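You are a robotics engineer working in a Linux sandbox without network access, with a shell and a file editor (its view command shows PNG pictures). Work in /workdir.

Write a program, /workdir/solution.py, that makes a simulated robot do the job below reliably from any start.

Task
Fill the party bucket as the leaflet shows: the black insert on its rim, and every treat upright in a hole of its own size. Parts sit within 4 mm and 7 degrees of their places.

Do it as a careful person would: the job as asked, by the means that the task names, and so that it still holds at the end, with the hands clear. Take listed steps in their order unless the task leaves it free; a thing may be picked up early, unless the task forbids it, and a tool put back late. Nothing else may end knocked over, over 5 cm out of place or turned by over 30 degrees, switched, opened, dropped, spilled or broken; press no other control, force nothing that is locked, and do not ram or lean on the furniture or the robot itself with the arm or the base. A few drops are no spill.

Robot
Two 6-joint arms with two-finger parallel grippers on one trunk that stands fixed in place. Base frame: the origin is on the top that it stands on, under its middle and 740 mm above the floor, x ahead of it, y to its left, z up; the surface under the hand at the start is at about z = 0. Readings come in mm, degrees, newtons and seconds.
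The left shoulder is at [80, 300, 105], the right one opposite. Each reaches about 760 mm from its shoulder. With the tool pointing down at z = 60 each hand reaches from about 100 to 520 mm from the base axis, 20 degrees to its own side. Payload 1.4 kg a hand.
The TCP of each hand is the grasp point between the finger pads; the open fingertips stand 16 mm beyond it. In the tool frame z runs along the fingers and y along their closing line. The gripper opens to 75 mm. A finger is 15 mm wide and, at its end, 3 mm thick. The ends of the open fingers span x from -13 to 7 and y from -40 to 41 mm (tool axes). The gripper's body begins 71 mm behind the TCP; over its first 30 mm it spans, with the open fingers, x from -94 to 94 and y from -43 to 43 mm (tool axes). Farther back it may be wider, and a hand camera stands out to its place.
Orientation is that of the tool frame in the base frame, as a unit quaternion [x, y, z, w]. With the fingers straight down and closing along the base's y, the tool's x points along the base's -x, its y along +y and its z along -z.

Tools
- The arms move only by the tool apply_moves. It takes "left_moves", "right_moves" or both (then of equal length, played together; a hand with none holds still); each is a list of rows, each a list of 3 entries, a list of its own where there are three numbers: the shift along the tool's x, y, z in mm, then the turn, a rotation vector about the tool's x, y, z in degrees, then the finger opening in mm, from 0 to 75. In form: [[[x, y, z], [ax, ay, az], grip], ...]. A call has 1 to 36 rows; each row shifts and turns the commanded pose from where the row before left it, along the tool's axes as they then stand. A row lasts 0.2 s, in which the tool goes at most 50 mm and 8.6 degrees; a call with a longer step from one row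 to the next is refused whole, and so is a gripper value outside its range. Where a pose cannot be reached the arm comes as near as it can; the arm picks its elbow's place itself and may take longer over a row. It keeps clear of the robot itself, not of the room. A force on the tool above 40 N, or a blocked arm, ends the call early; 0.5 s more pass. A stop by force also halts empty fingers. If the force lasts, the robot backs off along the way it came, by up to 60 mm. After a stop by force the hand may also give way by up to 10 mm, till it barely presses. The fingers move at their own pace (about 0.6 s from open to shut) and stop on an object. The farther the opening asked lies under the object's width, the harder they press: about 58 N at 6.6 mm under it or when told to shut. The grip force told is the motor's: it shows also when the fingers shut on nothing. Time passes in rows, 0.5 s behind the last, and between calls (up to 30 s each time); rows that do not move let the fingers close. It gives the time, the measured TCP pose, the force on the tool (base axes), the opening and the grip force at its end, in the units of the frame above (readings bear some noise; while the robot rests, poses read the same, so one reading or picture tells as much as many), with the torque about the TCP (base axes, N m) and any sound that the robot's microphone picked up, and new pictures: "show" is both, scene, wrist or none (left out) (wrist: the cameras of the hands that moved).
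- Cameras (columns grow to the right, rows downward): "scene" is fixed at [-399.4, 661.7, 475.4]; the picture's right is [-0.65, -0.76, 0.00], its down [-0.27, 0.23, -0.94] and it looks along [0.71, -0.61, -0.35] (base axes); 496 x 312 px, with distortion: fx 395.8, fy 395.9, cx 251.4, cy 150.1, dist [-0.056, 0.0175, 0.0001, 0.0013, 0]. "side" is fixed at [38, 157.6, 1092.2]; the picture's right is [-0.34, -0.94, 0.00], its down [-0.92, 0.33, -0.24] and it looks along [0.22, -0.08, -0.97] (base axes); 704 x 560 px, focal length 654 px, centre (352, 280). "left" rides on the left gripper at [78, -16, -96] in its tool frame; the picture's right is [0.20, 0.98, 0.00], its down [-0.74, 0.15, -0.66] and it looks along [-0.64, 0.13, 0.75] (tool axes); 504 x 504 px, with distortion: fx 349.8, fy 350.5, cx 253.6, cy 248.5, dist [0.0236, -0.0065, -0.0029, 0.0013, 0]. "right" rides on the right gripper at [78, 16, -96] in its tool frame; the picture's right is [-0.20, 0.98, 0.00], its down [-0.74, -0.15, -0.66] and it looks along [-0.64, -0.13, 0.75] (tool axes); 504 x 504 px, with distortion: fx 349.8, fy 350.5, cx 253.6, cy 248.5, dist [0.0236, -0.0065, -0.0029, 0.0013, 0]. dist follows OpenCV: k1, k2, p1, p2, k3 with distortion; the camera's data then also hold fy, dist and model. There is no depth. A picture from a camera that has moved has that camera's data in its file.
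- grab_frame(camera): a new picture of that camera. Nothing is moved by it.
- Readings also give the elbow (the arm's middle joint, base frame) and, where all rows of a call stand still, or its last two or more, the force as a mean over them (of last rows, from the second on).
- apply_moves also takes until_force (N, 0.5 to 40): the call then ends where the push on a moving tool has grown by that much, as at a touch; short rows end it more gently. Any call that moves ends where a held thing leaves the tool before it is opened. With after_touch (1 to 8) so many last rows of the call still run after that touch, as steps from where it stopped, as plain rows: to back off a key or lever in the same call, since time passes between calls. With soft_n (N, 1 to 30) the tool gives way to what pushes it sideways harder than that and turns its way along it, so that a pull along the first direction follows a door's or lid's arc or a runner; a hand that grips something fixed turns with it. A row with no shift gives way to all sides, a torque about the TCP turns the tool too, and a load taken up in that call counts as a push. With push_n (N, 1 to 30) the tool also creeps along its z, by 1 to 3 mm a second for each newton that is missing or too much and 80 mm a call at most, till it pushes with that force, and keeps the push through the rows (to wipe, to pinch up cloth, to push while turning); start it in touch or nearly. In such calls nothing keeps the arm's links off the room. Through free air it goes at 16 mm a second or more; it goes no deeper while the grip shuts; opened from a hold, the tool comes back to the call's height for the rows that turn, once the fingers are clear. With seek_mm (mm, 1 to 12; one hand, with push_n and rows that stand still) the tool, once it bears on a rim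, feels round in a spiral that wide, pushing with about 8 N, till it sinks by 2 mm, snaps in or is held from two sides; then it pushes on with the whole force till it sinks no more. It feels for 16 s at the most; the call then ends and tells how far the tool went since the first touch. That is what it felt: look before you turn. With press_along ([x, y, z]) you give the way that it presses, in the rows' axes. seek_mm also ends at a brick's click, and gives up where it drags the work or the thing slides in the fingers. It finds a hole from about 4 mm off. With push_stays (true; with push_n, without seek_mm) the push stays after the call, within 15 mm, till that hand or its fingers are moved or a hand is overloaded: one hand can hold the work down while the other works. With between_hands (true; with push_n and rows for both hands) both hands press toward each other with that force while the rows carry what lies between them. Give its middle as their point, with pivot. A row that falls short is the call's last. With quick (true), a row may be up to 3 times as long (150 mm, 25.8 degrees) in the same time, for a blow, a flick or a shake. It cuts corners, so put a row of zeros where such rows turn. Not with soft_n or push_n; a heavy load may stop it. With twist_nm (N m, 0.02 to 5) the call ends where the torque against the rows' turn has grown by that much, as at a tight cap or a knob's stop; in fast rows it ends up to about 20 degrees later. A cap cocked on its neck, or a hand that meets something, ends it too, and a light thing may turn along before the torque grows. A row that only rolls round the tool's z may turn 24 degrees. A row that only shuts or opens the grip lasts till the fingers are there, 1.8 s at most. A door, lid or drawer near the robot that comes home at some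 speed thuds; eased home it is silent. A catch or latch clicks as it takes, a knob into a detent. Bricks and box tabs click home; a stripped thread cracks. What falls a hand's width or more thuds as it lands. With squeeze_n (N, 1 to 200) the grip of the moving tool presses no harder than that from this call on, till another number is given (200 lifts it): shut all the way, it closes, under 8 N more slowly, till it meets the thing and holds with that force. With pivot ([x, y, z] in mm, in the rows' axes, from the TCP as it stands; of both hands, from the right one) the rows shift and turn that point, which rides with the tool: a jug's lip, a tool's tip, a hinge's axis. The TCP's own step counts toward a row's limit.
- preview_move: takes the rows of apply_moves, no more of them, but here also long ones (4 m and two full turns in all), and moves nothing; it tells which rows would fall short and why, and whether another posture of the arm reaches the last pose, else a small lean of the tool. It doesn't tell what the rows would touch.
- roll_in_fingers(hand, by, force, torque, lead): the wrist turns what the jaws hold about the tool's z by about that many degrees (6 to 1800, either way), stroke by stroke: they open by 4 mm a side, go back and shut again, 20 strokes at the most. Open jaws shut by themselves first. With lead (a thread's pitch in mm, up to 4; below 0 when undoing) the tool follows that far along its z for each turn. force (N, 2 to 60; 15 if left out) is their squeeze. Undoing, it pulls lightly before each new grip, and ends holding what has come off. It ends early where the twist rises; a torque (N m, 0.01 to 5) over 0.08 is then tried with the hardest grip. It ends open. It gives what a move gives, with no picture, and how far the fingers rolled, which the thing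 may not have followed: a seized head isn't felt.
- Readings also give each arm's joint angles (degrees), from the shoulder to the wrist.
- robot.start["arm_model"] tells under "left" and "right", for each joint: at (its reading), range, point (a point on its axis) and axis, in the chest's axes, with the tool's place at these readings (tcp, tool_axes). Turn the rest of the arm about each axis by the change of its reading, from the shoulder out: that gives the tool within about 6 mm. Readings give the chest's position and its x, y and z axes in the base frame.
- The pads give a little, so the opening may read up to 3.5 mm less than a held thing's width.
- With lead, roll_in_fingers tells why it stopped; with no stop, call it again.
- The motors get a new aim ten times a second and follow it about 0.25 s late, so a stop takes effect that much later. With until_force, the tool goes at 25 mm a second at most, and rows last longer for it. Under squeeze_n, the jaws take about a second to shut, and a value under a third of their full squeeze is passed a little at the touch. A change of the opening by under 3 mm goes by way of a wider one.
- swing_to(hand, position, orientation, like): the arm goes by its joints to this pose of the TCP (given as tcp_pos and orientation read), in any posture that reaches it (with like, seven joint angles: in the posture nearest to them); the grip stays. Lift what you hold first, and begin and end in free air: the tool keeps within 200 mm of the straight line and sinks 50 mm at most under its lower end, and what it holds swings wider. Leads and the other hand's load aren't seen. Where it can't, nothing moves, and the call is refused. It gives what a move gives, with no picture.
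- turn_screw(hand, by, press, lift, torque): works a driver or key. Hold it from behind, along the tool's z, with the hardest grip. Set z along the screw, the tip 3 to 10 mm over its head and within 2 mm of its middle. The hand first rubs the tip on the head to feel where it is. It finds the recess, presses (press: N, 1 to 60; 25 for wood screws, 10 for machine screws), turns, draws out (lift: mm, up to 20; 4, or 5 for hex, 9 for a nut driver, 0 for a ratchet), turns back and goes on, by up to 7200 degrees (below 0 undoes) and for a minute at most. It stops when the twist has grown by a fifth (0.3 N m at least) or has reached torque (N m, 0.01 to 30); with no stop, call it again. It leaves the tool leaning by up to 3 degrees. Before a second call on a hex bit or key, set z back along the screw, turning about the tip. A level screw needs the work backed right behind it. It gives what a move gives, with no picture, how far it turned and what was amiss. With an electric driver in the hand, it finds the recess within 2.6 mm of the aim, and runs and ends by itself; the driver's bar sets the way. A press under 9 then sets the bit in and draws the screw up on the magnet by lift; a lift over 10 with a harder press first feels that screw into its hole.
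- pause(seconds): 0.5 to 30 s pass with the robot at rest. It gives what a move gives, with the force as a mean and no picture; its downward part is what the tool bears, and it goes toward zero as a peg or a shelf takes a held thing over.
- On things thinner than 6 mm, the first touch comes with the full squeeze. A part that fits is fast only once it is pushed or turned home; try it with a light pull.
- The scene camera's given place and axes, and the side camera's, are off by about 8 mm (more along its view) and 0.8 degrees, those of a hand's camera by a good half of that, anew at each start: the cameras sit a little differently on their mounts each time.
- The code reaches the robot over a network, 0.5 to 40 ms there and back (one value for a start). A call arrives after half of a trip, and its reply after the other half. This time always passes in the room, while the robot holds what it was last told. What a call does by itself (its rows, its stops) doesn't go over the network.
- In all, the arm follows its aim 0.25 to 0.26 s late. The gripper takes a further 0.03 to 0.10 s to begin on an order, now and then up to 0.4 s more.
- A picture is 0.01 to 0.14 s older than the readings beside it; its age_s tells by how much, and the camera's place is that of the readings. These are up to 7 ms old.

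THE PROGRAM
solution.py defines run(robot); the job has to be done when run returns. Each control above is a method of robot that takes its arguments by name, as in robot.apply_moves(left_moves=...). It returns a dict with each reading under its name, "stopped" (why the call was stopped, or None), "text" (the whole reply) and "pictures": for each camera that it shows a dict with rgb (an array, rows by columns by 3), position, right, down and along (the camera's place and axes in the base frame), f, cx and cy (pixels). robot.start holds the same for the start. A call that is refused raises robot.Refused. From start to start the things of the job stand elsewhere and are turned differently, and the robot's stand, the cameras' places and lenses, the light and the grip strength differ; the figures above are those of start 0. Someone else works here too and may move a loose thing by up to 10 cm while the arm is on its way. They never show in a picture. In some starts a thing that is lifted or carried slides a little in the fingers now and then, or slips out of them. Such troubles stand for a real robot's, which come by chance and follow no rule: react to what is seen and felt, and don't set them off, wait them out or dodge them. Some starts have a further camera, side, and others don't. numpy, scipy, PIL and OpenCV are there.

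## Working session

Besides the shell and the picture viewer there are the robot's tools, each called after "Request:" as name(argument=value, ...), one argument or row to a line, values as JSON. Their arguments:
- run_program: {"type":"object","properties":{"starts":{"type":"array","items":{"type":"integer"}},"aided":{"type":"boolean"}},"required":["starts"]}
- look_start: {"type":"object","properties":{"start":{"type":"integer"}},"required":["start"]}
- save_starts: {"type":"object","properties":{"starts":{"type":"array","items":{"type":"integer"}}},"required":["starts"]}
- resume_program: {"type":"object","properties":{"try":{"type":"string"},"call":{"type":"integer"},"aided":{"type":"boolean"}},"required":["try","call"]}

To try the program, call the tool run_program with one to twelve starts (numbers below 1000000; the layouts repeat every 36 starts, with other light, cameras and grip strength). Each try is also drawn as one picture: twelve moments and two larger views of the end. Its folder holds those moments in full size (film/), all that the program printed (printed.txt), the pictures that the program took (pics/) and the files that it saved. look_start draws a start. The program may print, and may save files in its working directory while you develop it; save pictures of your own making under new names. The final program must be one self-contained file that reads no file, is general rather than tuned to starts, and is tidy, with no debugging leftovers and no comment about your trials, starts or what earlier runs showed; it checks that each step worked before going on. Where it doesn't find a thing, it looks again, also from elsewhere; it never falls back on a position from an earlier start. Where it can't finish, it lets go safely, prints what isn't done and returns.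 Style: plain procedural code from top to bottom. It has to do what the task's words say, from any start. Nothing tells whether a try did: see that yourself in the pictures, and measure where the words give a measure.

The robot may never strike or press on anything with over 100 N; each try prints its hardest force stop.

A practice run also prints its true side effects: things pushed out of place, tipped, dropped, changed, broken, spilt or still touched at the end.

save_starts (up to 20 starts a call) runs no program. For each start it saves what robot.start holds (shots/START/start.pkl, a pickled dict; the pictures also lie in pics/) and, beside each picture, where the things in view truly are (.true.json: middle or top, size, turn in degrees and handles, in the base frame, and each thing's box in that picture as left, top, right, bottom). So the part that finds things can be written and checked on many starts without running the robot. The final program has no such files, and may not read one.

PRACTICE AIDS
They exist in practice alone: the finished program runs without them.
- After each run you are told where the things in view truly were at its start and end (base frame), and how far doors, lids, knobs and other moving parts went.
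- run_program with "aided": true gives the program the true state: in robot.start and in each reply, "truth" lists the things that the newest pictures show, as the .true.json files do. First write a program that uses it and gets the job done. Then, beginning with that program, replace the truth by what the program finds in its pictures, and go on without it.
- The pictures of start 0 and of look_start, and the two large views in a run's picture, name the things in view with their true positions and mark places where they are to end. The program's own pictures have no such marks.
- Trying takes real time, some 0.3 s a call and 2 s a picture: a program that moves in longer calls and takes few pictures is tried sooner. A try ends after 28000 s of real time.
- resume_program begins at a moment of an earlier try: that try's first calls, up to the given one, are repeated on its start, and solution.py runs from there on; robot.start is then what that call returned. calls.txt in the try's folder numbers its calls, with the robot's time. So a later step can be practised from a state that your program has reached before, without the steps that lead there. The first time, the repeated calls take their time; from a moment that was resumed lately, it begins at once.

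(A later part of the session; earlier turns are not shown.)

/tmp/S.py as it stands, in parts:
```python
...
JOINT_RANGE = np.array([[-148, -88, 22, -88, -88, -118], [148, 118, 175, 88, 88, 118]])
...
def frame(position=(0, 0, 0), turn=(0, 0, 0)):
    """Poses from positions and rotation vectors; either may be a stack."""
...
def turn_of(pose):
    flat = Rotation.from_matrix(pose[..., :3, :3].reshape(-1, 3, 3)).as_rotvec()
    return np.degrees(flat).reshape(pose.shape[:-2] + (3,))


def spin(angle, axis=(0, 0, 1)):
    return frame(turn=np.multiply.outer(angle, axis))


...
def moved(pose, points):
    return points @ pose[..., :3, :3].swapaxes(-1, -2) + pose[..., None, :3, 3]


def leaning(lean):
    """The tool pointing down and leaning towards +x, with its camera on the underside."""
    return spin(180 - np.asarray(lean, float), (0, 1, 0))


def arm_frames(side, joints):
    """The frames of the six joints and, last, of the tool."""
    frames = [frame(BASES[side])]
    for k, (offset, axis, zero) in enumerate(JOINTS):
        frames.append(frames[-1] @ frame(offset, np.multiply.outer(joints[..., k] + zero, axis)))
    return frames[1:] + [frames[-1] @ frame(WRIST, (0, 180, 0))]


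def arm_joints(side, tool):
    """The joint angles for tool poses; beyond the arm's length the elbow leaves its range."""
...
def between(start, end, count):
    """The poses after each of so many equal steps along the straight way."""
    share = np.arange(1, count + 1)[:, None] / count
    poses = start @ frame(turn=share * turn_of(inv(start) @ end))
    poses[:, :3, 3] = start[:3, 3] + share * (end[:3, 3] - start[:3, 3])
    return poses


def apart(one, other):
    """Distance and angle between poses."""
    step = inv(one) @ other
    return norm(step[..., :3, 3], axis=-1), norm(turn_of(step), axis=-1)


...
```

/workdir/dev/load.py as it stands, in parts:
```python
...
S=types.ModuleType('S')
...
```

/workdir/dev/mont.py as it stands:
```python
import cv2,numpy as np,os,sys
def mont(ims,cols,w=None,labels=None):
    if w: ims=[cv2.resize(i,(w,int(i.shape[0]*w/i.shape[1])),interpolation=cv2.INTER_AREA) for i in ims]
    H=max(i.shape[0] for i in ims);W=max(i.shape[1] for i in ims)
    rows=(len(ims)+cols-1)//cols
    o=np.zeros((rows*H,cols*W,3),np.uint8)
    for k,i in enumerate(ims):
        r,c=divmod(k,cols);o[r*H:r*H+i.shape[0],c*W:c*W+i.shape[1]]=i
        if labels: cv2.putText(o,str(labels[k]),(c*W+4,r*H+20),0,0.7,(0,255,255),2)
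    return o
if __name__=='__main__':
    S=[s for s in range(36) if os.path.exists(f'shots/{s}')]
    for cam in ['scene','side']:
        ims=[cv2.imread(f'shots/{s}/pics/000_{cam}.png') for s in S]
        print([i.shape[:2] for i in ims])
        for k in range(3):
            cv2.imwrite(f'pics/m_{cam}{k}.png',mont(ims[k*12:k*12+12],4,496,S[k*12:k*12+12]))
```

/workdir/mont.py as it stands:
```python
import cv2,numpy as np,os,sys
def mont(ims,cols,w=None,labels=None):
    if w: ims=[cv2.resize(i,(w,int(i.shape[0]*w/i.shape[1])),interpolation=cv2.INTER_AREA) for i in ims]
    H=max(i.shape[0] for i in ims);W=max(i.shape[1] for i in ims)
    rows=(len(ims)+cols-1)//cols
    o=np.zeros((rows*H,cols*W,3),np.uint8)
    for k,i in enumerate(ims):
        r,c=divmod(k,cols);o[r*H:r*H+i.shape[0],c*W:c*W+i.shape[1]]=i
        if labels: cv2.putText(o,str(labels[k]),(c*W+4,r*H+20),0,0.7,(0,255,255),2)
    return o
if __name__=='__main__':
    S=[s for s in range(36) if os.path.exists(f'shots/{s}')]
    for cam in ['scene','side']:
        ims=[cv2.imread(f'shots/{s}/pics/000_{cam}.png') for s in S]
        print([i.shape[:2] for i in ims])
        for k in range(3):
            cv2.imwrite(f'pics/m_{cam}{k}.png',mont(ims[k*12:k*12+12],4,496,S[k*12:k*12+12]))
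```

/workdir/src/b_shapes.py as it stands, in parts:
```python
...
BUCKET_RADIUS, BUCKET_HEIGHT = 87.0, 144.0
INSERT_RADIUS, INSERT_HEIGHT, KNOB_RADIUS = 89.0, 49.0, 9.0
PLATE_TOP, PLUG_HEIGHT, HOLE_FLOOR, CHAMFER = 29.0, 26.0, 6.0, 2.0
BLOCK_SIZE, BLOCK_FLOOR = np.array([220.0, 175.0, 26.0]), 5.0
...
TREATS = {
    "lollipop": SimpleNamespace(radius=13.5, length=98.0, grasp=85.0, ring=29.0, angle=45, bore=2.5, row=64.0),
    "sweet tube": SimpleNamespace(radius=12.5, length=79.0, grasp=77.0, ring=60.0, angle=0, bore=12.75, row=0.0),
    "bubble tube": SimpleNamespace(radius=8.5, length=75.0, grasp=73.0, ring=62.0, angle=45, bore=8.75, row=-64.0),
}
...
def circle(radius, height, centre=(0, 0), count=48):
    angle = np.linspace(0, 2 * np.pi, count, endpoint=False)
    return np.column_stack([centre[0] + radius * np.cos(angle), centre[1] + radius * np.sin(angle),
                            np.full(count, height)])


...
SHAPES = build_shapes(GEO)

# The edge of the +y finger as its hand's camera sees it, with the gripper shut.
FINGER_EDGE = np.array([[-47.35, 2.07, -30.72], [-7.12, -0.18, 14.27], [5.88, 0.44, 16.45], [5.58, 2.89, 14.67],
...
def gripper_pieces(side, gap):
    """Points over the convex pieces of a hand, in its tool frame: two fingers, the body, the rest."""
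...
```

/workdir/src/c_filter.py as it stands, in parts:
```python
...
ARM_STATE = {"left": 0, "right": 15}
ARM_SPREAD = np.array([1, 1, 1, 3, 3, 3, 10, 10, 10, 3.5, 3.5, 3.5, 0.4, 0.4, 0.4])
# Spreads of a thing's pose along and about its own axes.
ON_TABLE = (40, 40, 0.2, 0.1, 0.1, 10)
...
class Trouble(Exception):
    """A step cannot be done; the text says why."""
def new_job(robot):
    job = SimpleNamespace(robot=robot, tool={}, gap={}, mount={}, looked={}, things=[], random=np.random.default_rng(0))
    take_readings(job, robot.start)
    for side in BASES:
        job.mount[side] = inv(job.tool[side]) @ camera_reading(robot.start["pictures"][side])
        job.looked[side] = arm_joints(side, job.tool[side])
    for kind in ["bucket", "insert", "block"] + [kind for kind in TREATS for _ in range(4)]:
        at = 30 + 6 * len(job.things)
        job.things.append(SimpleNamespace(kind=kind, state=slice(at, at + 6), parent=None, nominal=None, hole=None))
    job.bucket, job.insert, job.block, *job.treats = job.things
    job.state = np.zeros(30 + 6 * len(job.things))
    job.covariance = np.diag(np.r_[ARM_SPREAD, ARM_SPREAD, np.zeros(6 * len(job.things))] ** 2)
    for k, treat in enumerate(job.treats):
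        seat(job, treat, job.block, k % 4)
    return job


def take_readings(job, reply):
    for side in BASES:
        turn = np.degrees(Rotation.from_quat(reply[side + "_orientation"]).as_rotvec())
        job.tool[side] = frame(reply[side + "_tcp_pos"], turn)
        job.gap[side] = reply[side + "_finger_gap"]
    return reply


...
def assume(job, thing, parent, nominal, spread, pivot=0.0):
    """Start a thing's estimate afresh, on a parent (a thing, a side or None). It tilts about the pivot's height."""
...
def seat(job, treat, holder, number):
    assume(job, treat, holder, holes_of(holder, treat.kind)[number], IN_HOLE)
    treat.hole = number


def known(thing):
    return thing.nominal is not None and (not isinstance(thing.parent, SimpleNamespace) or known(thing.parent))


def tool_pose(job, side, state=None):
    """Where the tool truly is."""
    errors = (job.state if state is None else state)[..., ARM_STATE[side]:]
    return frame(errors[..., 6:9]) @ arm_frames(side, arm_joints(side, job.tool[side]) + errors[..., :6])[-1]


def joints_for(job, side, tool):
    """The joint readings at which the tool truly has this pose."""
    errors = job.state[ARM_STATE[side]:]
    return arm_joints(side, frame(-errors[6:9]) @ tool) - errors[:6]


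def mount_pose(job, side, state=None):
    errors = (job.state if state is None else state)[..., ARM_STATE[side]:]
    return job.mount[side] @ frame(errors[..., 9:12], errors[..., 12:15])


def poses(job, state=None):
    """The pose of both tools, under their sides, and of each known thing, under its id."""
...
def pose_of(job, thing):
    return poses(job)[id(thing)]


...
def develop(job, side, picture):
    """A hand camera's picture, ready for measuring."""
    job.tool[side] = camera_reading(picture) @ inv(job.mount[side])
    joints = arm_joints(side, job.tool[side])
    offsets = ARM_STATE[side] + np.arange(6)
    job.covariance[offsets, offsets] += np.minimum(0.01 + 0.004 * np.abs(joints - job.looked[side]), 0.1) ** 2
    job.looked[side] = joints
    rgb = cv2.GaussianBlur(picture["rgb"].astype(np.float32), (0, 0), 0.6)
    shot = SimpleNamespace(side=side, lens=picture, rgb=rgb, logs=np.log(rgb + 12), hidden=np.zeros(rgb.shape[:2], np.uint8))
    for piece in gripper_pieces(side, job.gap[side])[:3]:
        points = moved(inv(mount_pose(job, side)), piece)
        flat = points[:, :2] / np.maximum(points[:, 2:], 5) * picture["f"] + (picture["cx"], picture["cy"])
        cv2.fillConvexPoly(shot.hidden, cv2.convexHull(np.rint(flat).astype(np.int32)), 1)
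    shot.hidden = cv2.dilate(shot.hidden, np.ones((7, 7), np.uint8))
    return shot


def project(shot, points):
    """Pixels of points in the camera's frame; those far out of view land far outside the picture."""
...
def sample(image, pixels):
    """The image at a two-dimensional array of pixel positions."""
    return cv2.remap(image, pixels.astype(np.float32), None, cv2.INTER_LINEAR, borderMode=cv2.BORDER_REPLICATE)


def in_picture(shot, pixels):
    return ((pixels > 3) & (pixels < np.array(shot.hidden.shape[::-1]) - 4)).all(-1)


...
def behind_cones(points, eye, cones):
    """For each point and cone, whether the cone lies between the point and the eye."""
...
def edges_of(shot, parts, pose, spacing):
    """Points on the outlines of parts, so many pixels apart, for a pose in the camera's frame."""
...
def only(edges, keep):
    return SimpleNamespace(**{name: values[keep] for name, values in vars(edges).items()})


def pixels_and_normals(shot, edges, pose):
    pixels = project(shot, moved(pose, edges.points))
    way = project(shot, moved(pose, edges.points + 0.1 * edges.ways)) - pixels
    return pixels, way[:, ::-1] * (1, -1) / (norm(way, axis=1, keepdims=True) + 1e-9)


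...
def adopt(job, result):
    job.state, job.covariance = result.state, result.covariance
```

View /workdir/pics/a.png

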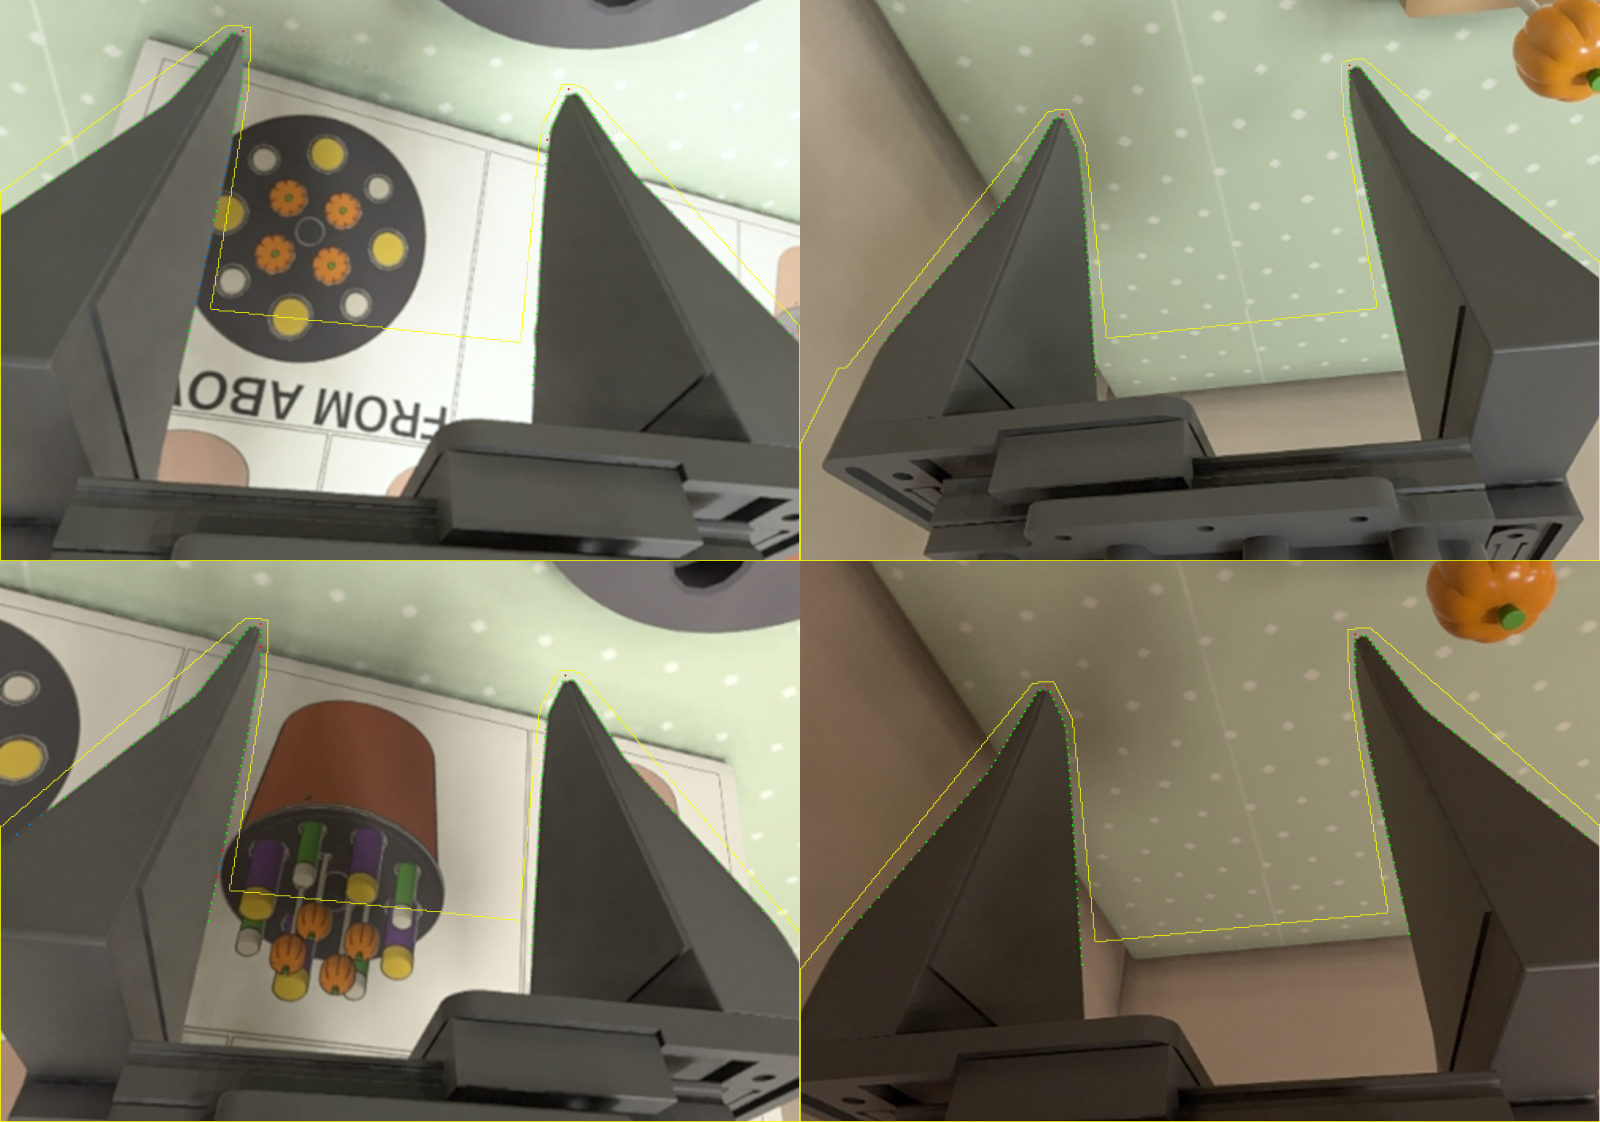

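```bash
cd /workdir && sed -i 's/10, 10, 10, 3.5, 3.5, 3.5, 0.4, 0.4, 0.4/10, 10, 10, 3.2, 3.2, 5.5, 0.4, 0.4, 0.4/' src/c_filter.py && python3 - <<'E'
import re
p='src/c_filter.py'; s=open(p).read()
s=s.replace("tool={}, gap={}, mount={}","tool={}, gap={}, grip={}, mount={}")
s=s.replace("        job.looked[side] = arm_joints(side, job.tool[side])\n    for kind","        job.looked[side] = arm_joints(side, job.tool[side])\n        job.grip[side] = 75.0\n    for kind")
s=s.replace("    shot.hidden = cv2.dilate(","    shot.soft = cv2.GaussianBlur(shot.logs, (0, 0), 2)\n    shot.hidden = cv2.dilate(")
open(p,'w').write(s)
p='src/b_shapes.py'; s=open(p).read()
s=s.replace("# The edge of the +y finger",'''# For keeping clear: half lengths in x and y, radius, bottom, top, and the rounding of the edges.
SOLIDS = {
    "bucket": [(0, 0, BUCKET_RADIUS, 0, BUCKET_HEIGHT, 0)],
    "insert": [(0, 0, INSERT_RADIUS, 0, PLATE_TOP, 0), (0, 0, KNOB_RADIUS, 0, INSERT_HEIGHT, 0)],
    "block": [(*BLOCK_SIZE[:2] / 2, 0, 0, BLOCK_SIZE[2], 0)],
    "lollipop": [(0, 0, 2, 0, 75, 0), (0, 0, 13.5, 71, 97, 11)],
    "sweet tube": [(0, 0, 12.5, 0, 79, 1)],
    "bubble tube": [(0, 0, 8.5, 0, 75, 1)],
}

# The edge of the +y finger''')
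open(p,'w').write(s)
E
cat > src/d_search.py <<'E'
# ---------------------------------------------------------------- searching a picture

CELL, TILE = 5, 20  # the search grid's step in mm, and the cells that share one outline


def riders(job, thing):
    """A thing and all that rests on it."""
    return [thing] + [rider for other in job.things if other.parent is thing for rider in riders(job, other)]


def contrast(job, shot, kind, pose, shifts):
    """How well the picture shows such a thing at the pose moved by each shift, from -1 to 1."""
    to_camera = inv(tool_pose(job, shot.side) @ mount_pose(job, shot.side))
    pose = to_camera @ pose
    if pose[2, 3] < 60 or norm(pose[:2, 3]) > pose[2, 3] + 100:
        return np.zeros(len(shifts))
    edges = edges_of(shot, [part for part in SHAPES[kind] if part.mouth is None], pose, 10)
    step = pixels_and_normals(shot, edges, pose)[1] * (5 if kind in TREATS else 11) * shot.lens["f"] / norm(pose[:3, 3])
    pixels = project(shot, moved(pose, edges.points) + (shifts @ to_camera[:3, :3].T)[:, None])
    fall = ((sample(shot.soft, pixels - step) - sample(shot.soft, pixels + step)) * edges.colours).sum(-1)
    shown = in_picture(shot, pixels) & (sample(shot.hidden, pixels) == 0)
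    return (np.clip(fall / 0.3, -1, 1) * shown).mean(1)


def contrast_map(job, shot, kind, pose, corner, tiles):
    """The contrast over a square grid of places on the table, indexed by x and y."""
    steps = CELL * (np.arange(TILE) - TILE // 2)
    shifts = np.stack(np.meshgrid(steps, steps, [0], indexing="ij"), -1).reshape(-1, 3)
    middles = CELL * (TILE * np.arange(tiles) + TILE // 2)
    return np.block([[contrast(job, shot, kind, frame((corner[0] + x, corner[1] + y, 0)) @ pose, shifts).reshape(TILE, TILE)
                      for y in middles] for x in middles])


def best_places(scores, turns, corner, count):
    """The best distinct poses, with their scores, from one map for each of the turns."""
    scores, places = np.array(scores), []
    for _ in range(count):
        k, i, j = np.unravel_index(scores.argmax(), scores.shape)
        places.append((scores[k, i, j], frame((corner[0] + CELL * i, corner[1] + CELL * j, 0)) @ turns[k]))
        scores[apart(turns[k], turns)[1] < 14, max(i - 5, 0):i + 6, max(j - 5, 0):j + 6] = -1
    return places


def guesses(job, shot, thing, centre, tiles):
    """Where the bucket, the insert or the block may stand near the centre, the likeliest first."""
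    corner = np.asarray(centre)[:2] - CELL * TILE * tiles / 2
    if thing is job.block:
        treats = riders(job, thing)[1:]
        maps = {kind: np.pad(contrast_map(job, shot, kind, frame((0, 0, BLOCK_FLOOR)), corner, tiles), 30)
                for kind in {treat.kind for treat in treats}}
        turns, size = spin(np.arange(0, 360, 3.0)), TILE * tiles
        scores = np.zeros((len(turns), size, size))
        for treat in treats:
            for k, (i, j) in enumerate(np.rint((turns @ treat.nominal)[:, :2, 3] / CELL).astype(int) + 30):
                scores[k] += maps[treat.kind][i:i + size, j:j + size] / len(treats)
        places = [((score + contrast(job, shot, "block", pose, np.zeros((1, 3)))[0]) / 2, pose)
                  for score, pose in best_places(scores, turns, corner, 40)]
    else:
        parts = [(thing.kind, np.eye(4))]
        if job.insert.parent is thing:
            parts.append(("insert", job.insert.nominal))
        scores = np.mean([contrast_map(job, shot, kind, pose, corner, tiles) for kind, pose in parts], axis=0)
        places = best_places([scores], spin([0.0]), corner, 3)
    return [pose for score, pose in sorted(places, key=lambda place: -place[0])[:3] if score > 0.15]


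def best_turn(job, shot, pose):
    """The turn of the insert at which its holes, and the treats in them, agree best with the picture."""
    to_camera = inv(tool_pose(job, shot.side) @ mount_pose(job, shot.side))
    treats = riders(job, job.insert)[1:]
    turns, scores = np.arange(0, 360 if treats else 90, 2.0), []
    for turned in pose @ spin(turns):
        edges = edges_of(shot, SHAPES["insert"], to_camera @ turned, 4)
        edges = only(edges, edges.is_hole)
        pixels, normals = pixels_and_normals(shot, edges, to_camera @ turned)
        inside, outside = sample(shot.logs, np.stack([pixels - 2.5 * normals, pixels + 2.5 * normals]))
        shown = in_picture(shot, pixels) & (sample(shot.hidden, pixels[None])[0] == 0)
        score = (np.clip((outside - inside).mean(1) / 0.2, -1, 1) * shown).mean()
        scores.append(score + sum(contrast(job, shot, treat.kind, turned @ treat.nominal, np.zeros((1, 3)))[0] for treat in treats) / 4)
    return turns[np.argmax(scores)]


def snapshot(job):
    return job.state.copy(), job.covariance.copy(), [dict(vars(thing)) for thing in job.things]


def restore(job, saved):
    job.state, job.covariance = saved[0].copy(), saved[1].copy()
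    for thing, fields in zip(job.things, saved[2]):
        vars(thing).update(fields)


def agrees(result, things):
    """Whether a fit shows the things, taken together, where it puts them."""
    counts = np.array([each.count for each in result.agreement])
    shares = np.array([each.share for each in result.agreement])
    holes = [each.holes for each, thing in zip(result.agreement, things) if thing.kind == "insert" and each.count > 100]
    return counts.sum() > 80 and counts @ shares > 0.55 * counts.sum() and min(holes, default=1) > 0.4 and result.surprise < 8


def locate(job, shot, thing, centre, tiles):
    """Search a picture for the bucket, the insert or the block, and keep what is found."""
    saved, things = snapshot(job), riders(job, thing)
    for guess in guesses(job, shot, thing, centre, tiles):
        assume(job, thing, None, guess, ON_TABLE)
        for treat in things:
            if treat.hole is not None:
                seat(job, treat, treat.parent, treat.hole)
        if job.insert in things:
            rough = fit(job, shot, things[:1 + things.index(job.insert)], (20, 14, 9, 5, 3))
            before, job.state = job.state, rough.state
            turn = best_turn(job, shot, pose_of(job, job.insert))
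            job.state = before
            assume(job, thing, None, guess @ frame(rough.state[thing.state][:3] * (1, 1, 0), rough.state[thing.state][3:] * (0, 0, 1) + (0, 0, turn)), ON_TABLE)
        result = fit(job, shot, things, (20, 14, 9, 5, 3, 2, 2))
        if agrees(result, things):
            adopt(job, result)
            return True
        restore(job, saved)
    return False


E
sed -i 's/job.things.append(SimpleNamespace(kind=kind, state=slice(at, at + 6), parent=None/job.things.append(SimpleNamespace(state=slice(at, at + 6), kind=kind, parent=None/' src/c_filter.py
cat > src/e_motion.py <<'E'
# ---------------------------------------------------------------- keeping clear

CLUTTER_HEIGHT = 78  # between its steps a hand keeps above this, and so above things that aren't part of the job
TRAVEL_MARGIN = 12


def other_side(side):
    return "right" if side == "left" else "left"


def held_by(job, side):
    return next((thing for thing in job.things if thing.parent == side), None)


def obstacles(job, side, without=()):
    """(pose, solid) for all that a hand has to keep clear of."""
    found = poses(job)
    things = [thing for thing in filter(known, job.things) if thing.parent != side and thing not in without]
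    solids = [(found[id(thing)], solid) for thing in things for solid in SOLIDS[thing.kind]]
    solids += [(np.eye(4), (0, 0, 55, 0, 1000, 0))] + [(frame(base), (0, 0, 60, 0, 170, 0)) for base in BASES.values()]
    other = other_side(side)
    joints = [pose[:3, 3] for pose in arm_frames(other, arm_joints(other, job.tool[other]))[1:5]]
    middles = [np.linspace(start, end, 4) for start, end in zip(joints[:2], joints[1:3])]
    middles += [joints[3:], moved(found[other], np.array([[-44, 0, -85], [-15, 0, -25], [60, 0, -100]]))]
    return solids + [(frame(middle), (0, 0, 65, -65, 65, 65)) for middle in np.vstack(middles)]


def clutter(job):
    return np.eye(4), (2000, 2000, 0, -1000, CLUTTER_HEIGHT if known(job.bucket) else BUCKET_HEIGHT + 5, 0)


def hand_points(job, side, gap=None):
    """Points over a hand and what it holds, in the tool frame."""
    points = gripper_pieces(side, job.gap[side] if gap is None else gap)
    thing = held_by(job, side)
    if thing is not None:
        found = poses(job)
        for _, _, radius, low, high, _ in SOLIDS[thing.kind]:
            rings = [circle(radius, z, count=6 + int(radius / 3)) for z in np.linspace(low, high, 2 + int((high - low) / 20))]
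            points.append(moved(inv(found[side]) @ found[id(thing)], np.vstack(rings)))
    return np.vstack(points)


def clearance(tools, points, obstacle):
    """For each tool pose, the least distance from its points to the obstacle."""
    pose, (half_x, half_y, radius, low, high, rounding) = obstacle
    local = moved((inv(pose) @ tools).astype(np.float32), points.astype(np.float32))
    x, y = np.maximum(np.abs(local[..., 0]) - float(half_x), 0), np.maximum(np.abs(local[..., 1]) - float(half_y), 0)
    out = np.sqrt(x * x + y * y) - float(radius - rounding)
    up = np.abs(local[..., 2] - float(low + high) / 2) - float((high - low) / 2 - rounding)
    outside = np.sqrt(np.maximum(out, 0) ** 2 + np.maximum(up, 0) ** 2)
    return (outside + np.minimum(np.maximum(out, up), 0)).min(-1, initial=1e3) - rounding


def least_clearance(tools, points, solids):
    return np.min([clearance(tools, points, solid) for solid in solids], axis=0)


def joint_room(job, side, tools):
    """How far the joints stay from their limits."""
    joints = joints_for(job, side, tools)
    return np.minimum(joints - JOINT_RANGE[0], JOINT_RANGE[1] - joints).min(-1)


def plan_way(job, side, goal):
    """Poses that lead to the goal in straight, free lines: the shortest way through random stops."""
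    ends = np.array([tool_pose(job, side), goal])
    points, solids = hand_points(job, side), obstacles(job, side) + [clutter(job)]
    at_ends = np.array([clearance(ends, points, solid) for solid in solids])
    least_room = min(3, joint_room(job, side, ends).min() - 1)

    def free(tools):
        fine = joint_room(job, side, tools) > least_room
        from_ends = norm(tools[:, None, :3, 3] - ends[:, :3, 3], axis=-1)
        for k in np.argsort(at_ends.min(1)):
            if fine.any():
                margin = np.minimum((at_ends[k] + 0.15 * from_ends[fine] - 1).min(1), TRAVEL_MARGIN)
                fine[fine] = clearance(tools[fine], points, solids[k]) > margin
        return fine

    count, random = 600, job.random
    start_joints, goal_joints = arm_joints(side, ends)
    stops = arm_frames(side, start_joints + random.uniform(0, 1, (count, 1)) * (goal_joints - start_joints))[-1]
    shifts = (random.normal(0, (60, 60, 45), (count, 3)) + (0, 0, 35)) * random.uniform(0.2, 1.3, (count, 1))
    stops = frame(shifts) @ stops @ spin(-np.abs(random.normal(0, 8, count)), (0, 1, 0))
    farthest = max(*ends[:, 0, 3], pose_of(job, job.bucket)[0, 3] + 115 if known(job.bucket) else 0)
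    stops = stops[(stops[:, 0, 3] < farthest) & (np.abs(stops[:, 1, 3]) < max(340, *np.abs(ends[:, 1, 3])))]
    nodes = np.concatenate([ends, stops[free(stops)][:70]])
    distance, angle = apart(nodes[:, None], nodes[None])
    length = distance + 2 * angle
    queue, reached = [(0.0, 0.0, [0])], set()
    while queue:
        _, cost, way = heapq.heappop(queue)
        if way[-1] in reached:
            continue
        if len(way) > 1 and not free(between(nodes[way[-2]], nodes[way[-1]], 1 + int(length[way[-2], way[-1]] / 14))).all():
            continue
        if way[-1] == 1:
            return list(nodes[way[1:]])
        reached.add(way[-1])
        for k in set(range(len(nodes))) - reached:
            further = cost + length[way[-1], k] + 60
            heapq.heappush(queue, (further + 1.3 * length[k, 1] + 60 * (k != 1), further, way + [k]))
    raise Trouble(f"no free way for the {side} hand")


# ---------------------------------------------------------------- moving

def play(job, side, rows, **options):
    """Play rows of a shift and a turn at the hand's present grip, in as many calls as they need."""
    rows = [[np.asarray(shift, float).tolist(), np.asarray(turn, float).tolist(), float(job.grip[side])] for shift, turn in rows]
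    for first in range(0, len(rows), 36):
        reply = take_readings(job, job.robot.apply_moves(**{side + "_moves": rows[first:first + 36]}, **options))
        if reply["stopped"]:
            break
    return reply


STILL = ((0, 0, 0), (0, 0, 0))


def set_grip(job, side, opening, **options):
    if opening != job.grip[side]:
        job.grip[side] = opening
        play(job, side, [STILL] * 3, **options)


def go(job, side, goal, step=30, **options):
    """Move in a straight line. The step from the measured pose is commanded, so a steady sag does no harm."""
    start, end = job.tool[side], arm_frames(side, joints_for(job, side, goal))[-1]
    distance, angle = apart(start, end)
    way = np.concatenate([[start], between(start, end, 1 + int(max(distance / step, angle / 6)))])
    steps = inv(way[:-1]) @ way[1:]
    return play(job, side, list(zip(steps[:, :3, 3], turn_of(steps))), **options)


def go_freely(job, side, goal, step=30):
    stopped = go(job, side, goal, step)["stopped"]
    if stopped:
        raise Trouble(f"the {side} hand was stopped: {stopped}")


def settle(job, side, goal, tolerance, point=(0, 0, 0)):
    """Go to the goal and correct what friction leaves over, till a point of the tool is there within the tolerance."""
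    for _ in range(6):
        go_freely(job, side, goal, 15)
        miss = (moved(tool_pose(job, side), np.array([point])) - moved(goal, np.array([point])))[0]
        if norm(miss * (1, 1, 0.5)) < tolerance:
            return


def travel(job, side, goal):
    for stop in plan_way(job, side, goal):
        go_freely(job, side, stop)


def take_shot(job, side):
    reply = take_readings(job, job.robot.grab_frame(camera=side))
    return develop(job, side, reply["pictures"][side])


def go_to_view(job, side, point, distance, variety=0.0):
    """Take a hand to where its camera sees the point from about this distance, past its own fingers."""
    count, random = 4000, job.random
    tools = spin(random.uniform(-180, 180, count)) @ leaning(random.uniform(-30, 40, count))
    sight = tools[:, :3, :3] @ np.array([-0.37, 0.1 if side == "left" else -0.1, 0.92])
    stretch = random.uniform(0.85, 1.5, count)
    eyes = point - distance * stretch[:, None] * sight
    tools[:, :3, 3] = eyes - tools[:, :3, :3] @ job.mount[side][:3, 3]
    joints = arm_joints(side, tools)
    cost = (np.abs(np.degrees(np.arccos(-sight[:, 2])) - 38) / 15 + 2 * np.abs(stretch - 1) + variety * random.uniform(0, 1, count)
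            + norm(joints - arm_joints(side, job.tool[side]), axis=1) / 200 + np.abs(joints[:, 5]) / 150)
    inside = (tools[:, 0, 3] > 120) & (tools[:, 0, 3] < 430) & (np.abs(tools[:, 1, 3]) < max(340, abs(point[1]) - 60))
    order = [k for k in np.argsort(cost) if inside[k]]
    tools = tools[order][joint_room(job, side, tools[order]) > 6][:300]
    tools = tools[least_clearance(tools, hand_points(job, side), obstacles(job, side) + [clutter(job)]) > 20]
    for tool in tools:
        if known(job.bucket) and norm((point - pose_of(job, job.bucket)[:3, 3])[:2]) > BUCKET_RADIUS:
            back = inv(pose_of(job, job.bucket))
            if behind_cones(moved(back, point[None]), (back @ tool @ job.mount[side])[:3, 3], [(0, 0, 110, 0, 110, 180)]).any():
                continue
        travel(job, side, tool)
        return True
    return False


def park(job, side):
    """Hold a hand high up in front of its own shoulder."""
    travel(job, side, frame(BASES[side] + (190, 0, 270)) @ leaning(35))


E
cat > dev/hook.py <<'E'


# ---- development logging
import pickle as _pk, time as _tm, traceback as _tb, copy as _cp
np.set_printoptions(precision=2,suppress=True,linewidth=190)
_LOG=[]; _JOB=[]
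class _Spy:
    def __init__(s,r): s.r=r; s.start=r.start; s.Refused=r.Refused; s.n=0; s.last=r.start; s.keep('start',{},r.start)
    def keep(s,name,kw,r):
        q=dict(r); q['pictures']={k:{**p,'rgb':cv2.imencode('.png',p['rgb'])[1]} for k,p in r.get('pictures',{}).items()}
        _LOG.append(dict(name=name,kw=kw,r=q,n=s.n,by=[f.name for f in _tb.extract_stack()[-9:-2]]))
        if _JOB and q['pictures']:
            j=_JOB[0]; ids={id(t):k for k,t in enumerate(j.things)}
            _LOG[-1]['job']=dict(state=j.state.copy(),cov=j.covariance.copy(),looked=dict(j.looked),things=[{**vars(t),'parent':ids.get(id(t.parent),t.parent)} for t in j.things])
    def __getattr__(s,name):
        def f(**kw):
            r=getattr(s.r,name)(**kw); s.n+=1; s.last=r; s.keep(name,kw,r)
            if r.get('stopped') or 'out of reach' in r['text']: print(f'  [{s.n}] STOP',r.get('stopped'),r.get('out of reach'))
            return r
        return f
_new_job,_run,_fit=new_job,run,fit
def new_job(robot):
    _JOB.append(_new_job(robot)); return _JOB[0]
def fit(job,shot,things,*a):
    r=_fit(job,shot,things,*a)
    print(f'  [{job.robot.n}] {shot.side[0]} fit',' '.join(f"{(t if isinstance(t,str) else t.kind)[:3]}{g.count}:{g.share:.2f}"+(f'/{g.holes:.2f}' if g.holes else '') for t,g in zip(things,r.agreement) if g.count),f's={r.surprise:.1f}')
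    return r
def run(robot):
    t=_tm.time(); c=_tm.process_time(); spy=_Spy(robot)
    try: _run(spy)
    finally:
        _pk.dump(_LOG,open('log.pkl','wb')); print('calls',spy.n,'t',spy.last['t'],'real',round(_tm.time()-t),'cpu',round(_tm.process_time()-c))
E
cat > dev/x4.py <<'E'
def run(robot):
    job=new_job(robot)
    for side in BASES:
        adopt(job,fit(job,develop(job,side,robot.start['pictures'][side]),['fingers'],(30,30,20,14,9,5,3,2,2)))
        up=tool_pose(job,side); up[2,3]=176
        go_freely(job,side,up); park(job,side)
    for side,sign in (('left',1),('right',-1)):
        for y in (370,130,-100):
            pt=np.array([290,sign*y,50.])
            if not go_to_view(job,side,pt,330): print('no view',side,y); continue
            shot=take_shot(job,side)
            print(side,y,tool_pose(job,side)[:3,3],arm_joints(side,job.tool[side]))
            for t in job.things[:3]:
                if not known(t): print(t.kind,locate(job,shot,t,pt,5))
        park(job,side)
    for t in job.things[:3]:
        if not known(t): continue
        p=pose_of(job,t)[:3,3]+(0,0,70 if t is job.bucket else 30)
        side='left' if p[1]>0 else 'right'
        for k in range(3):
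            if go_to_view(job,side,p,300 if t is job.bucket else 230,5): take_shot(job,side)
        park(job,side)
E
cat src/*.py dev/x4.py dev/hook.py > solution.py; python3 -c "import solution"
```

```text
(no output)
```

Request:
run_program(
  starts=[0,17],
  aided=true,
)

```text
start 0: the program crashed; ended at 1 s after 1 calls; force stops 0; side effects: none; picture: runs/007_start0/film.png
truly, at the start (base frame, mm): party bucket middle [310.0, 128.0, 72.0], turned 179.0 degrees; treat insert middle [261.0, 354.0, 25.0], turned -80.0 degrees; sweet tube middle [325.0, -22.0, 45.0], turned 46.0 degrees; sweet tube middle [313.0, -79.0, 45.0], turned 83.0 degrees; sweet tube middle [302.0, -136.0, 45.0], turned 120.0 degrees; sweet tube middle [290.0, -192.0, 45.0], turned 157.0 degrees; bubble tube middle [262.0, -9.0, 43.0], turned -102.0 degrees; bubble tube middle [251.0, -66.0, 43.0], turned -65.0 degrees; bubble tube middle [239.0, -123.0, 43.0], turned -28.0 degrees; bubble tube middle [227.0, -180.0, 43.0], turned 9.0 degrees; pumpkin lollipop middle [387.0, -36.0, 54.0], turned -166.0 degrees; pumpkin lollipop middle [377.0, -93.0, 54.0], turned -129.0 degrees; pumpkin lollipop middle [366.0, -149.0, 54.0], turned -92.0 degrees; pumpkin lollipop middle [355.0, -205.0, 54.0], turned -55.0 degrees; ball of twine middle [271.0, -342.0, 36.0], turned -78.0 degrees; leaflet middle [581.0, 288.0, 133.0], turned -86.0 degrees
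truly, at the end (base frame, mm): party bucket middle [310.0, 128.0, 72.0], turned 179.0 degrees; treat insert middle [261.0, 354.0, 25.0], turned -80.0 degrees; sweet tube middle [325.0, -22.0, 45.0], turned 46.0 degrees; sweet tube middle [313.0, -79.0, 45.0], turned 83.0 degrees; sweet tube middle [302.0, -136.0, 45.0], turned 120.0 degrees; sweet tube middle [290.0, -192.0, 45.0], turned 157.0 degrees; bubble tube middle [262.0, -9.0, 43.0], turned -102.0 degrees; bubble tube middle [251.0, -66.0, 43.0], turned -65.0 degrees; bubble tube middle [239.0, -123.0, 43.0], turned -28.0 degrees; bubble tube middle [227.0, -180.0, 43.0], turned 9.0 degrees; pumpkin lollipop middle [387.0, -36.0, 54.0], turned -166.0 degrees; pumpkin lollipop middle [377.0, -93.0, 54.0], turned -129.0 degrees; pumpkin lollipop middle [366.0, -149.0, 54.0], turned -92.0 degrees; pumpkin lollipop middle [355.0, -205.0, 54.0], turned -55.0 degrees; ball of twine middle [271.0, -342.0, 36.0], turned -78.0 degrees; leaflet middle [581.0, 288.0, 133.0], turned -86.0 degrees
  [0] l fit fin141:0.89 s=1.6
  [1] STOP None None
calls 1 t 1.2 real 1 cpu 1
Traceback (most recent call last):
  File "solution.py", line 849, in run
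    try: _run(spy)
         ~~~~^^^^^
  File "solution.py", line 803, in run
    go_freely(job,side,up); park(job,side)
                            ~~~~^^^^^^^^^^
  File "solution.py", line 795, in park
    travel(job, side, frame(BASES[side] + (190, 0, 270)) @ leaning(35))
    ~~~~~~^^^^^^^^^^^^^^^^^^^^^^^^^^^^^^^^^^^^^^^^^^^^^^^^^^^^^^^^^^^^^
  File "solution.py", line 759, in travel
    for stop in plan_way(job, side, goal):
                ~~~~~~~~^^^^^^^^^^^^^^^^^
  File "solution.py", line 710, in plan_way
    raise Trouble(f"no free way for the {side} hand")
<run_path>.Trouble: no free way for the left hand

start 17: the program crashed; ended at 1 s after 1 calls; force stops 0; side effects: none; picture: runs/007_start17/film.png
truly, at the start (base frame, mm): party bucket middle [276.0, -185.0, 72.0], turned 172.0 degrees; treat insert middle [211.0, 60.0, 25.0], turned -45.0 degrees; sweet tube middle [294.0, -335.0, 45.0], turned 53.0 degrees; sweet tube middle [289.0, -393.0, 45.0], turned 90.0 degrees; sweet tube middle [284.0, -451.0, 45.0], turned 127.0 degrees; sweet tube middle [280.0, -509.0, 45.0], turned 164.0 degrees; bubble tube middle [230.0, -330.0, 43.0], turned -95.0 degrees; bubble tube middle [225.0, -388.0, 43.0], turned -58.0 degrees; bubble tube middle [221.0, -446.0, 43.0], turned -21.0 degrees; bubble tube middle [216.0, -503.0, 43.0], turned 16.0 degrees; pumpkin lollipop middle [357.0, -342.0, 54.0], turned -159.0 degrees; pumpkin lollipop middle [354.0, -400.0, 54.0], turned -122.0 degrees; pumpkin lollipop middle [350.0, -457.0, 54.0], turned -85.0 degrees; pumpkin lollipop middle [345.0, -514.0, 54.0], turned -48.0 degrees; long leg middle [369.0, 306.0, 37.0], turned -90.0 degrees; long leg middle [323.0, 306.0, 37.0], turned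 -90.0 degrees
truly, at the end (base frame, mm): party bucket middle [276.0, -185.0, 72.0], turned 172.0 degrees; treat insert middle [211.0, 60.0, 25.0], turned -45.0 degrees; sweet tube middle [294.0, -335.0, 45.0], turned 53.0 degrees; sweet tube middle [289.0, -393.0, 45.0], turned 90.0 degrees; sweet tube middle [284.0, -451.0, 45.0], turned 127.0 degrees; sweet tube middle [280.0, -509.0, 45.0], turned 164.0 degrees; bubble tube middle [230.0, -330.0, 43.0], turned -95.0 degrees; bubble tube middle [225.0, -388.0, 43.0], turned -58.0 degrees; bubble tube middle [221.0, -446.0, 43.0], turned -21.0 degrees; bubble tube middle [216.0, -503.0, 43.0], turned 16.0 degrees; pumpkin lollipop middle [357.0, -342.0, 54.0], turned -159.0 degrees; pumpkin lollipop middle [354.0, -400.0, 54.0], turned -122.0 degrees; pumpkin lollipop middle [350.0, -457.0, 54.0], turned -85.0 degrees; pumpkin lollipop middle [345.0, -514.0, 54.0], turned -48.0 degrees; long leg middle [369.0, 306.0, 37.0], turned -90.0 degrees; long leg middle [323.0, 306.0, 37.0], turned -90.0 degrees
  [0] l fit fin140:0.97 s=1.5
  [1] STOP None None
calls 1 t 1.3 real 1 cpu 1
Traceback (most recent call last):
  File "solution.py", line 849, in run
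    try: _run(spy)
         ~~~~^^^^^
  File "solution.py", line 803, in run
    go_freely(job,side,up); park(job,side)
                            ~~~~^^^^^^^^^^
  File "solution.py", line 795, in park
    travel(job, side, frame(BASES[side] + (190, 0, 270)) @ leaning(35))
    ~~~~~~^^^^^^^^^^^^^^^^^^^^^^^^^^^^^^^^^^^^^^^^^^^^^^^^^^^^^^^^^^^^^
  File "solution.py", line 759, in travel
    for stop in plan_way(job, side, goal):
                ~~~~~~~~^^^^^^^^^^^^^^^^^
  File "solution.py", line 710, in plan_way
    raise Trouble(f"no free way for the {side} hand")
<run_path>.Trouble: no free way for the left hand
```

```bash
cd /workdir && cat > dev/t2.py <<'E'
from load import *
L=pickle.load(open('runs/007_start0/log.pkl','rb')); print(L[-1]['r']['text']); print(L[-1]['kw'])
for r in (170,200,230,260,337):
    print(r,[(z,[l for l in range(0,60,5) if (lambda q:np.minimum(q-S.JOINT_RANGE[0],S.JOINT_RANGE[1]-q).min())(S.arm_joints('left',S.frame((60+r,300,z))@S.leaning(l)))>6][:1]) for z in (160,180,200,230,260,300)])
print(S.arm_joints('left',S.frame((250,300,270))@S.leaning(35)))
E
python3 dev/t2.py
```

```text
t: 1.2
left_tcp_pos: [394.9, 295.8, 149.1]
left_orientation: [0.001, 1.0, -0.002, -0.01]
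left_wrist_force: [-1.3, 0.1, -0.3]
left_wrist_torque: [0.01, -0.01, -0.04]
left_finger_gap: 74.8
left_gripper_force: 0.0
left_joint angles: [0.5, 25.9, 0.0, 67.3, 87.8, 89.8, 0.5]
left_elbow: [193.0, 298.8, 342.2]
left hand out of reach, approached as far as the arm can: row 2 (row 2: joint 4 at its end (1 is at the shoulder); short by 9.0 mm and 0.0 degrees)
right_tcp_pos: [397.9, -296.6, 120.3]
right_orientation: [-0.002, 1.0, 0.002, -0.014]
right_wrist_force: [0.1, 0.4, 0.0]
right_wrist_torque: [-0.02, -0.01, 0.0]
right_finger_gap: 75.0
right_gripper_force: 0.1
right_joint angles: [0.4, 26.4, 0.0, 73.4, 81.9, 89.8, 0.3]
right_elbow: [201.0, -297.4, 345.7]
left joints allow a turn about the tool's z of: [120.0, -120.0]
chest position: [-0.1, -0.1, 104.8]
chest axes: [[1.0, 0.0, 0.0], [0.0, 1.0, 0.0], [0.0, 0.0, 1.0]]
{'left_moves': [[[0.4855281418338677, -0.08092135697251024, -20.227345152924443], [-5.834161290351897e-16, 4.1043551790283004e-15, -7.471565920512881e-16], 75.0], [[0.4855281418338677, -0.08092135697256708, -20.22734515292447], [-6.082568585398064e-16, 4.1043551790283004e-15, -7.465881038950619e-16], 75.0], [[0.4855281418338109, -0.08092135697256708, -20.22734515292447], [-6.082568585398065e-16, 4.303110430842503e-15, -7.473738657025797e-16], 75.0]]}
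170 [(160, [5]), (180, [15]), (200, [20]), (230, [30]), (260, [35]), (300, [45])]
200 [(160, [5]), (180, [10]), (200, [15]), (230, [25]), (260, [30]), (300, [40])]
230 [(160, [5]), (180, [10]), (200, [15]), (230, [20]), (260, [30]), (300, [40])]
260 [(160, [5]), (180, [10]), (200, [15]), (230, [20]), (260, [30]), (300, [35])]
337 [(160, [10]), (180, [10]), (200, [15]), (230, [20]), (260, [30]), (300, [35])]
[  0.   -29.32  94.62  79.7    0.    -0.  ]
```

```bash
cd /workdir && python3 - <<'E'
p='dev/x4.py'; s=open(p).read()
s=s.replace("up=tool_pose(job,side); up[2,3]=176","up=tool_pose(job,side)@spin(-18,(0,1,0)); up[2,3]=195")
open(p,'w').write(s)
p='dev/hook.py'; s=open(p).read()
s=s.replace("r.get('out of reach'))","[l for l in r['text'].splitlines() if 'out of reach' in l])")
s=s.replace("    try: _run(spy)\n","    try: _run(spy)\n    except Exception: print(_tb.format_exc()[-900:])\n")
open(p,'w').write(s)
p='src/e_motion.py'; s=open(p).read()
s=s.replace('''    if stopped:
        raise Trouble(f"the {side} hand was stopped: {stopped}")''','''    if stopped or apart(tool_pose(job, side), goal)[0] > 20:
        raise Trouble(f"the {side} hand was stopped: {stopped or 'out of reach'}")''')
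s=s.replace("(190, 0, 270)) @ leaning(35)","(200, 0, 260)) @ leaning(35)")
open(p,'w').write(s)
E
cat src/*.py dev/x4.py dev/hook.py > solution.py; python3 -c "import solution"
```

```text
(no output)
```

Request:
run_program(
  starts=[0],
  aided=true,
)

```text
start 0: the program crashed; ended at 8 s after 6 calls; force stops 0; side effects: none; picture: runs/008_start0/film.png
truly, at the start (base frame, mm): party bucket middle [310.0, 128.0, 72.0], turned 179.0 degrees; treat insert middle [261.0, 354.0, 25.0], turned -80.0 degrees; sweet tube middle [325.0, -22.0, 45.0], turned 46.0 degrees; sweet tube middle [313.0, -79.0, 45.0], turned 83.0 degrees; sweet tube middle [302.0, -136.0, 45.0], turned 120.0 degrees; sweet tube middle [290.0, -192.0, 45.0], turned 157.0 degrees; bubble tube middle [262.0, -9.0, 43.0], turned -102.0 degrees; bubble tube middle [251.0, -66.0, 43.0], turned -65.0 degrees; bubble tube middle [239.0, -123.0, 43.0], turned -28.0 degrees; bubble tube middle [227.0, -180.0, 43.0], turned 9.0 degrees; pumpkin lollipop middle [387.0, -36.0, 54.0], turned -166.0 degrees; pumpkin lollipop middle [377.0, -93.0, 54.0], turned -129.0 degrees; pumpkin lollipop middle [366.0, -149.0, 54.0], turned -92.0 degrees; pumpkin lollipop middle [355.0, -205.0, 54.0], turned -55.0 degrees; ball of twine middle [271.0, -342.0, 36.0], turned -78.0 degrees; leaflet middle [581.0, 288.0, 133.0], turned -86.0 degrees
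truly, at the end (base frame, mm): party bucket middle [310.0, 128.0, 72.0], turned 179.0 degrees; treat insert middle [261.0, 354.0, 25.0], turned -80.0 degrees; sweet tube middle [325.0, -22.0, 45.0], turned 46.0 degrees; sweet tube middle [313.0, -79.0, 45.0], turned 83.0 degrees; sweet tube middle [302.0, -136.0, 45.0], turned 120.0 degrees; sweet tube middle [290.0, -192.0, 45.0], turned 157.0 degrees; bubble tube middle [262.0, -9.0, 43.0], turned -102.0 degrees; bubble tube middle [251.0, -66.0, 43.0], turned -65.0 degrees; bubble tube middle [239.0, -123.0, 43.0], turned -28.0 degrees; bubble tube middle [227.0, -180.0, 43.0], turned 9.0 degrees; pumpkin lollipop middle [387.0, -36.0, 54.0], turned -166.0 degrees; pumpkin lollipop middle [377.0, -93.0, 54.0], turned -129.0 degrees; pumpkin lollipop middle [366.0, -149.0, 54.0], turned -92.0 degrees; pumpkin lollipop middle [355.0, -205.0, 54.0], turned -55.0 degrees; ball of twine middle [271.0, -342.0, 36.0], turned -78.0 degrees; treat block middle [307.0, -107.0, 13.0], turned -102.0 degrees
  [0] l fit fin141:0.89 s=1.6
  [2] r fit fin140:0.99 s=1.7
Traceback (most recent call last):
  File "solution.py", line 849, in run
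    try: _run(spy)
         ~~~~^^^^^
  File "solution.py", line 808, in run
    shot=take_shot(job,side)
  File "solution.py", line 764, in take_shot
    reply = take_readings(job, job.robot.grab_frame(camera=side))
  File "solution.py", line 236, in take_readings
    turn = np.degrees(Rotation.from_quat(reply[side + "_orientation"]).as_rotvec())
                                         ~~~~~^^^^^^^^^^^^^^^^^^^^^^^
KeyError: 'left_orientation'

Traceback (most recent call last):
  File "solution.py", line 852, in run
    _pk.dump(_LOG,open('log.pkl','wb')); print('calls',spy.n,'t',spy.last['t'],'real',round(_tm.time()-t),'cpu',round(_tm.process_time()-c))
                                                                 ~~~~~~~~^^^^^
KeyError: 't'
```

```bash
cd /workdir && python3 - <<'E'
p='src/e_motion.py'; s=open(p).read()
s=s.replace('''    reply = take_readings(job, job.robot.grab_frame(camera=side))
    return develop(job, side, reply["pictures"][side])''','''    return develop(job, side, play(job, side, [STILL], show="wrist")["pictures"][side])''')
open(p,'w').write(s)
E
cat src/*.py dev/x4.py dev/hook.py > solution.py; python3 -c "import solution"
```

```text
(no output)
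```

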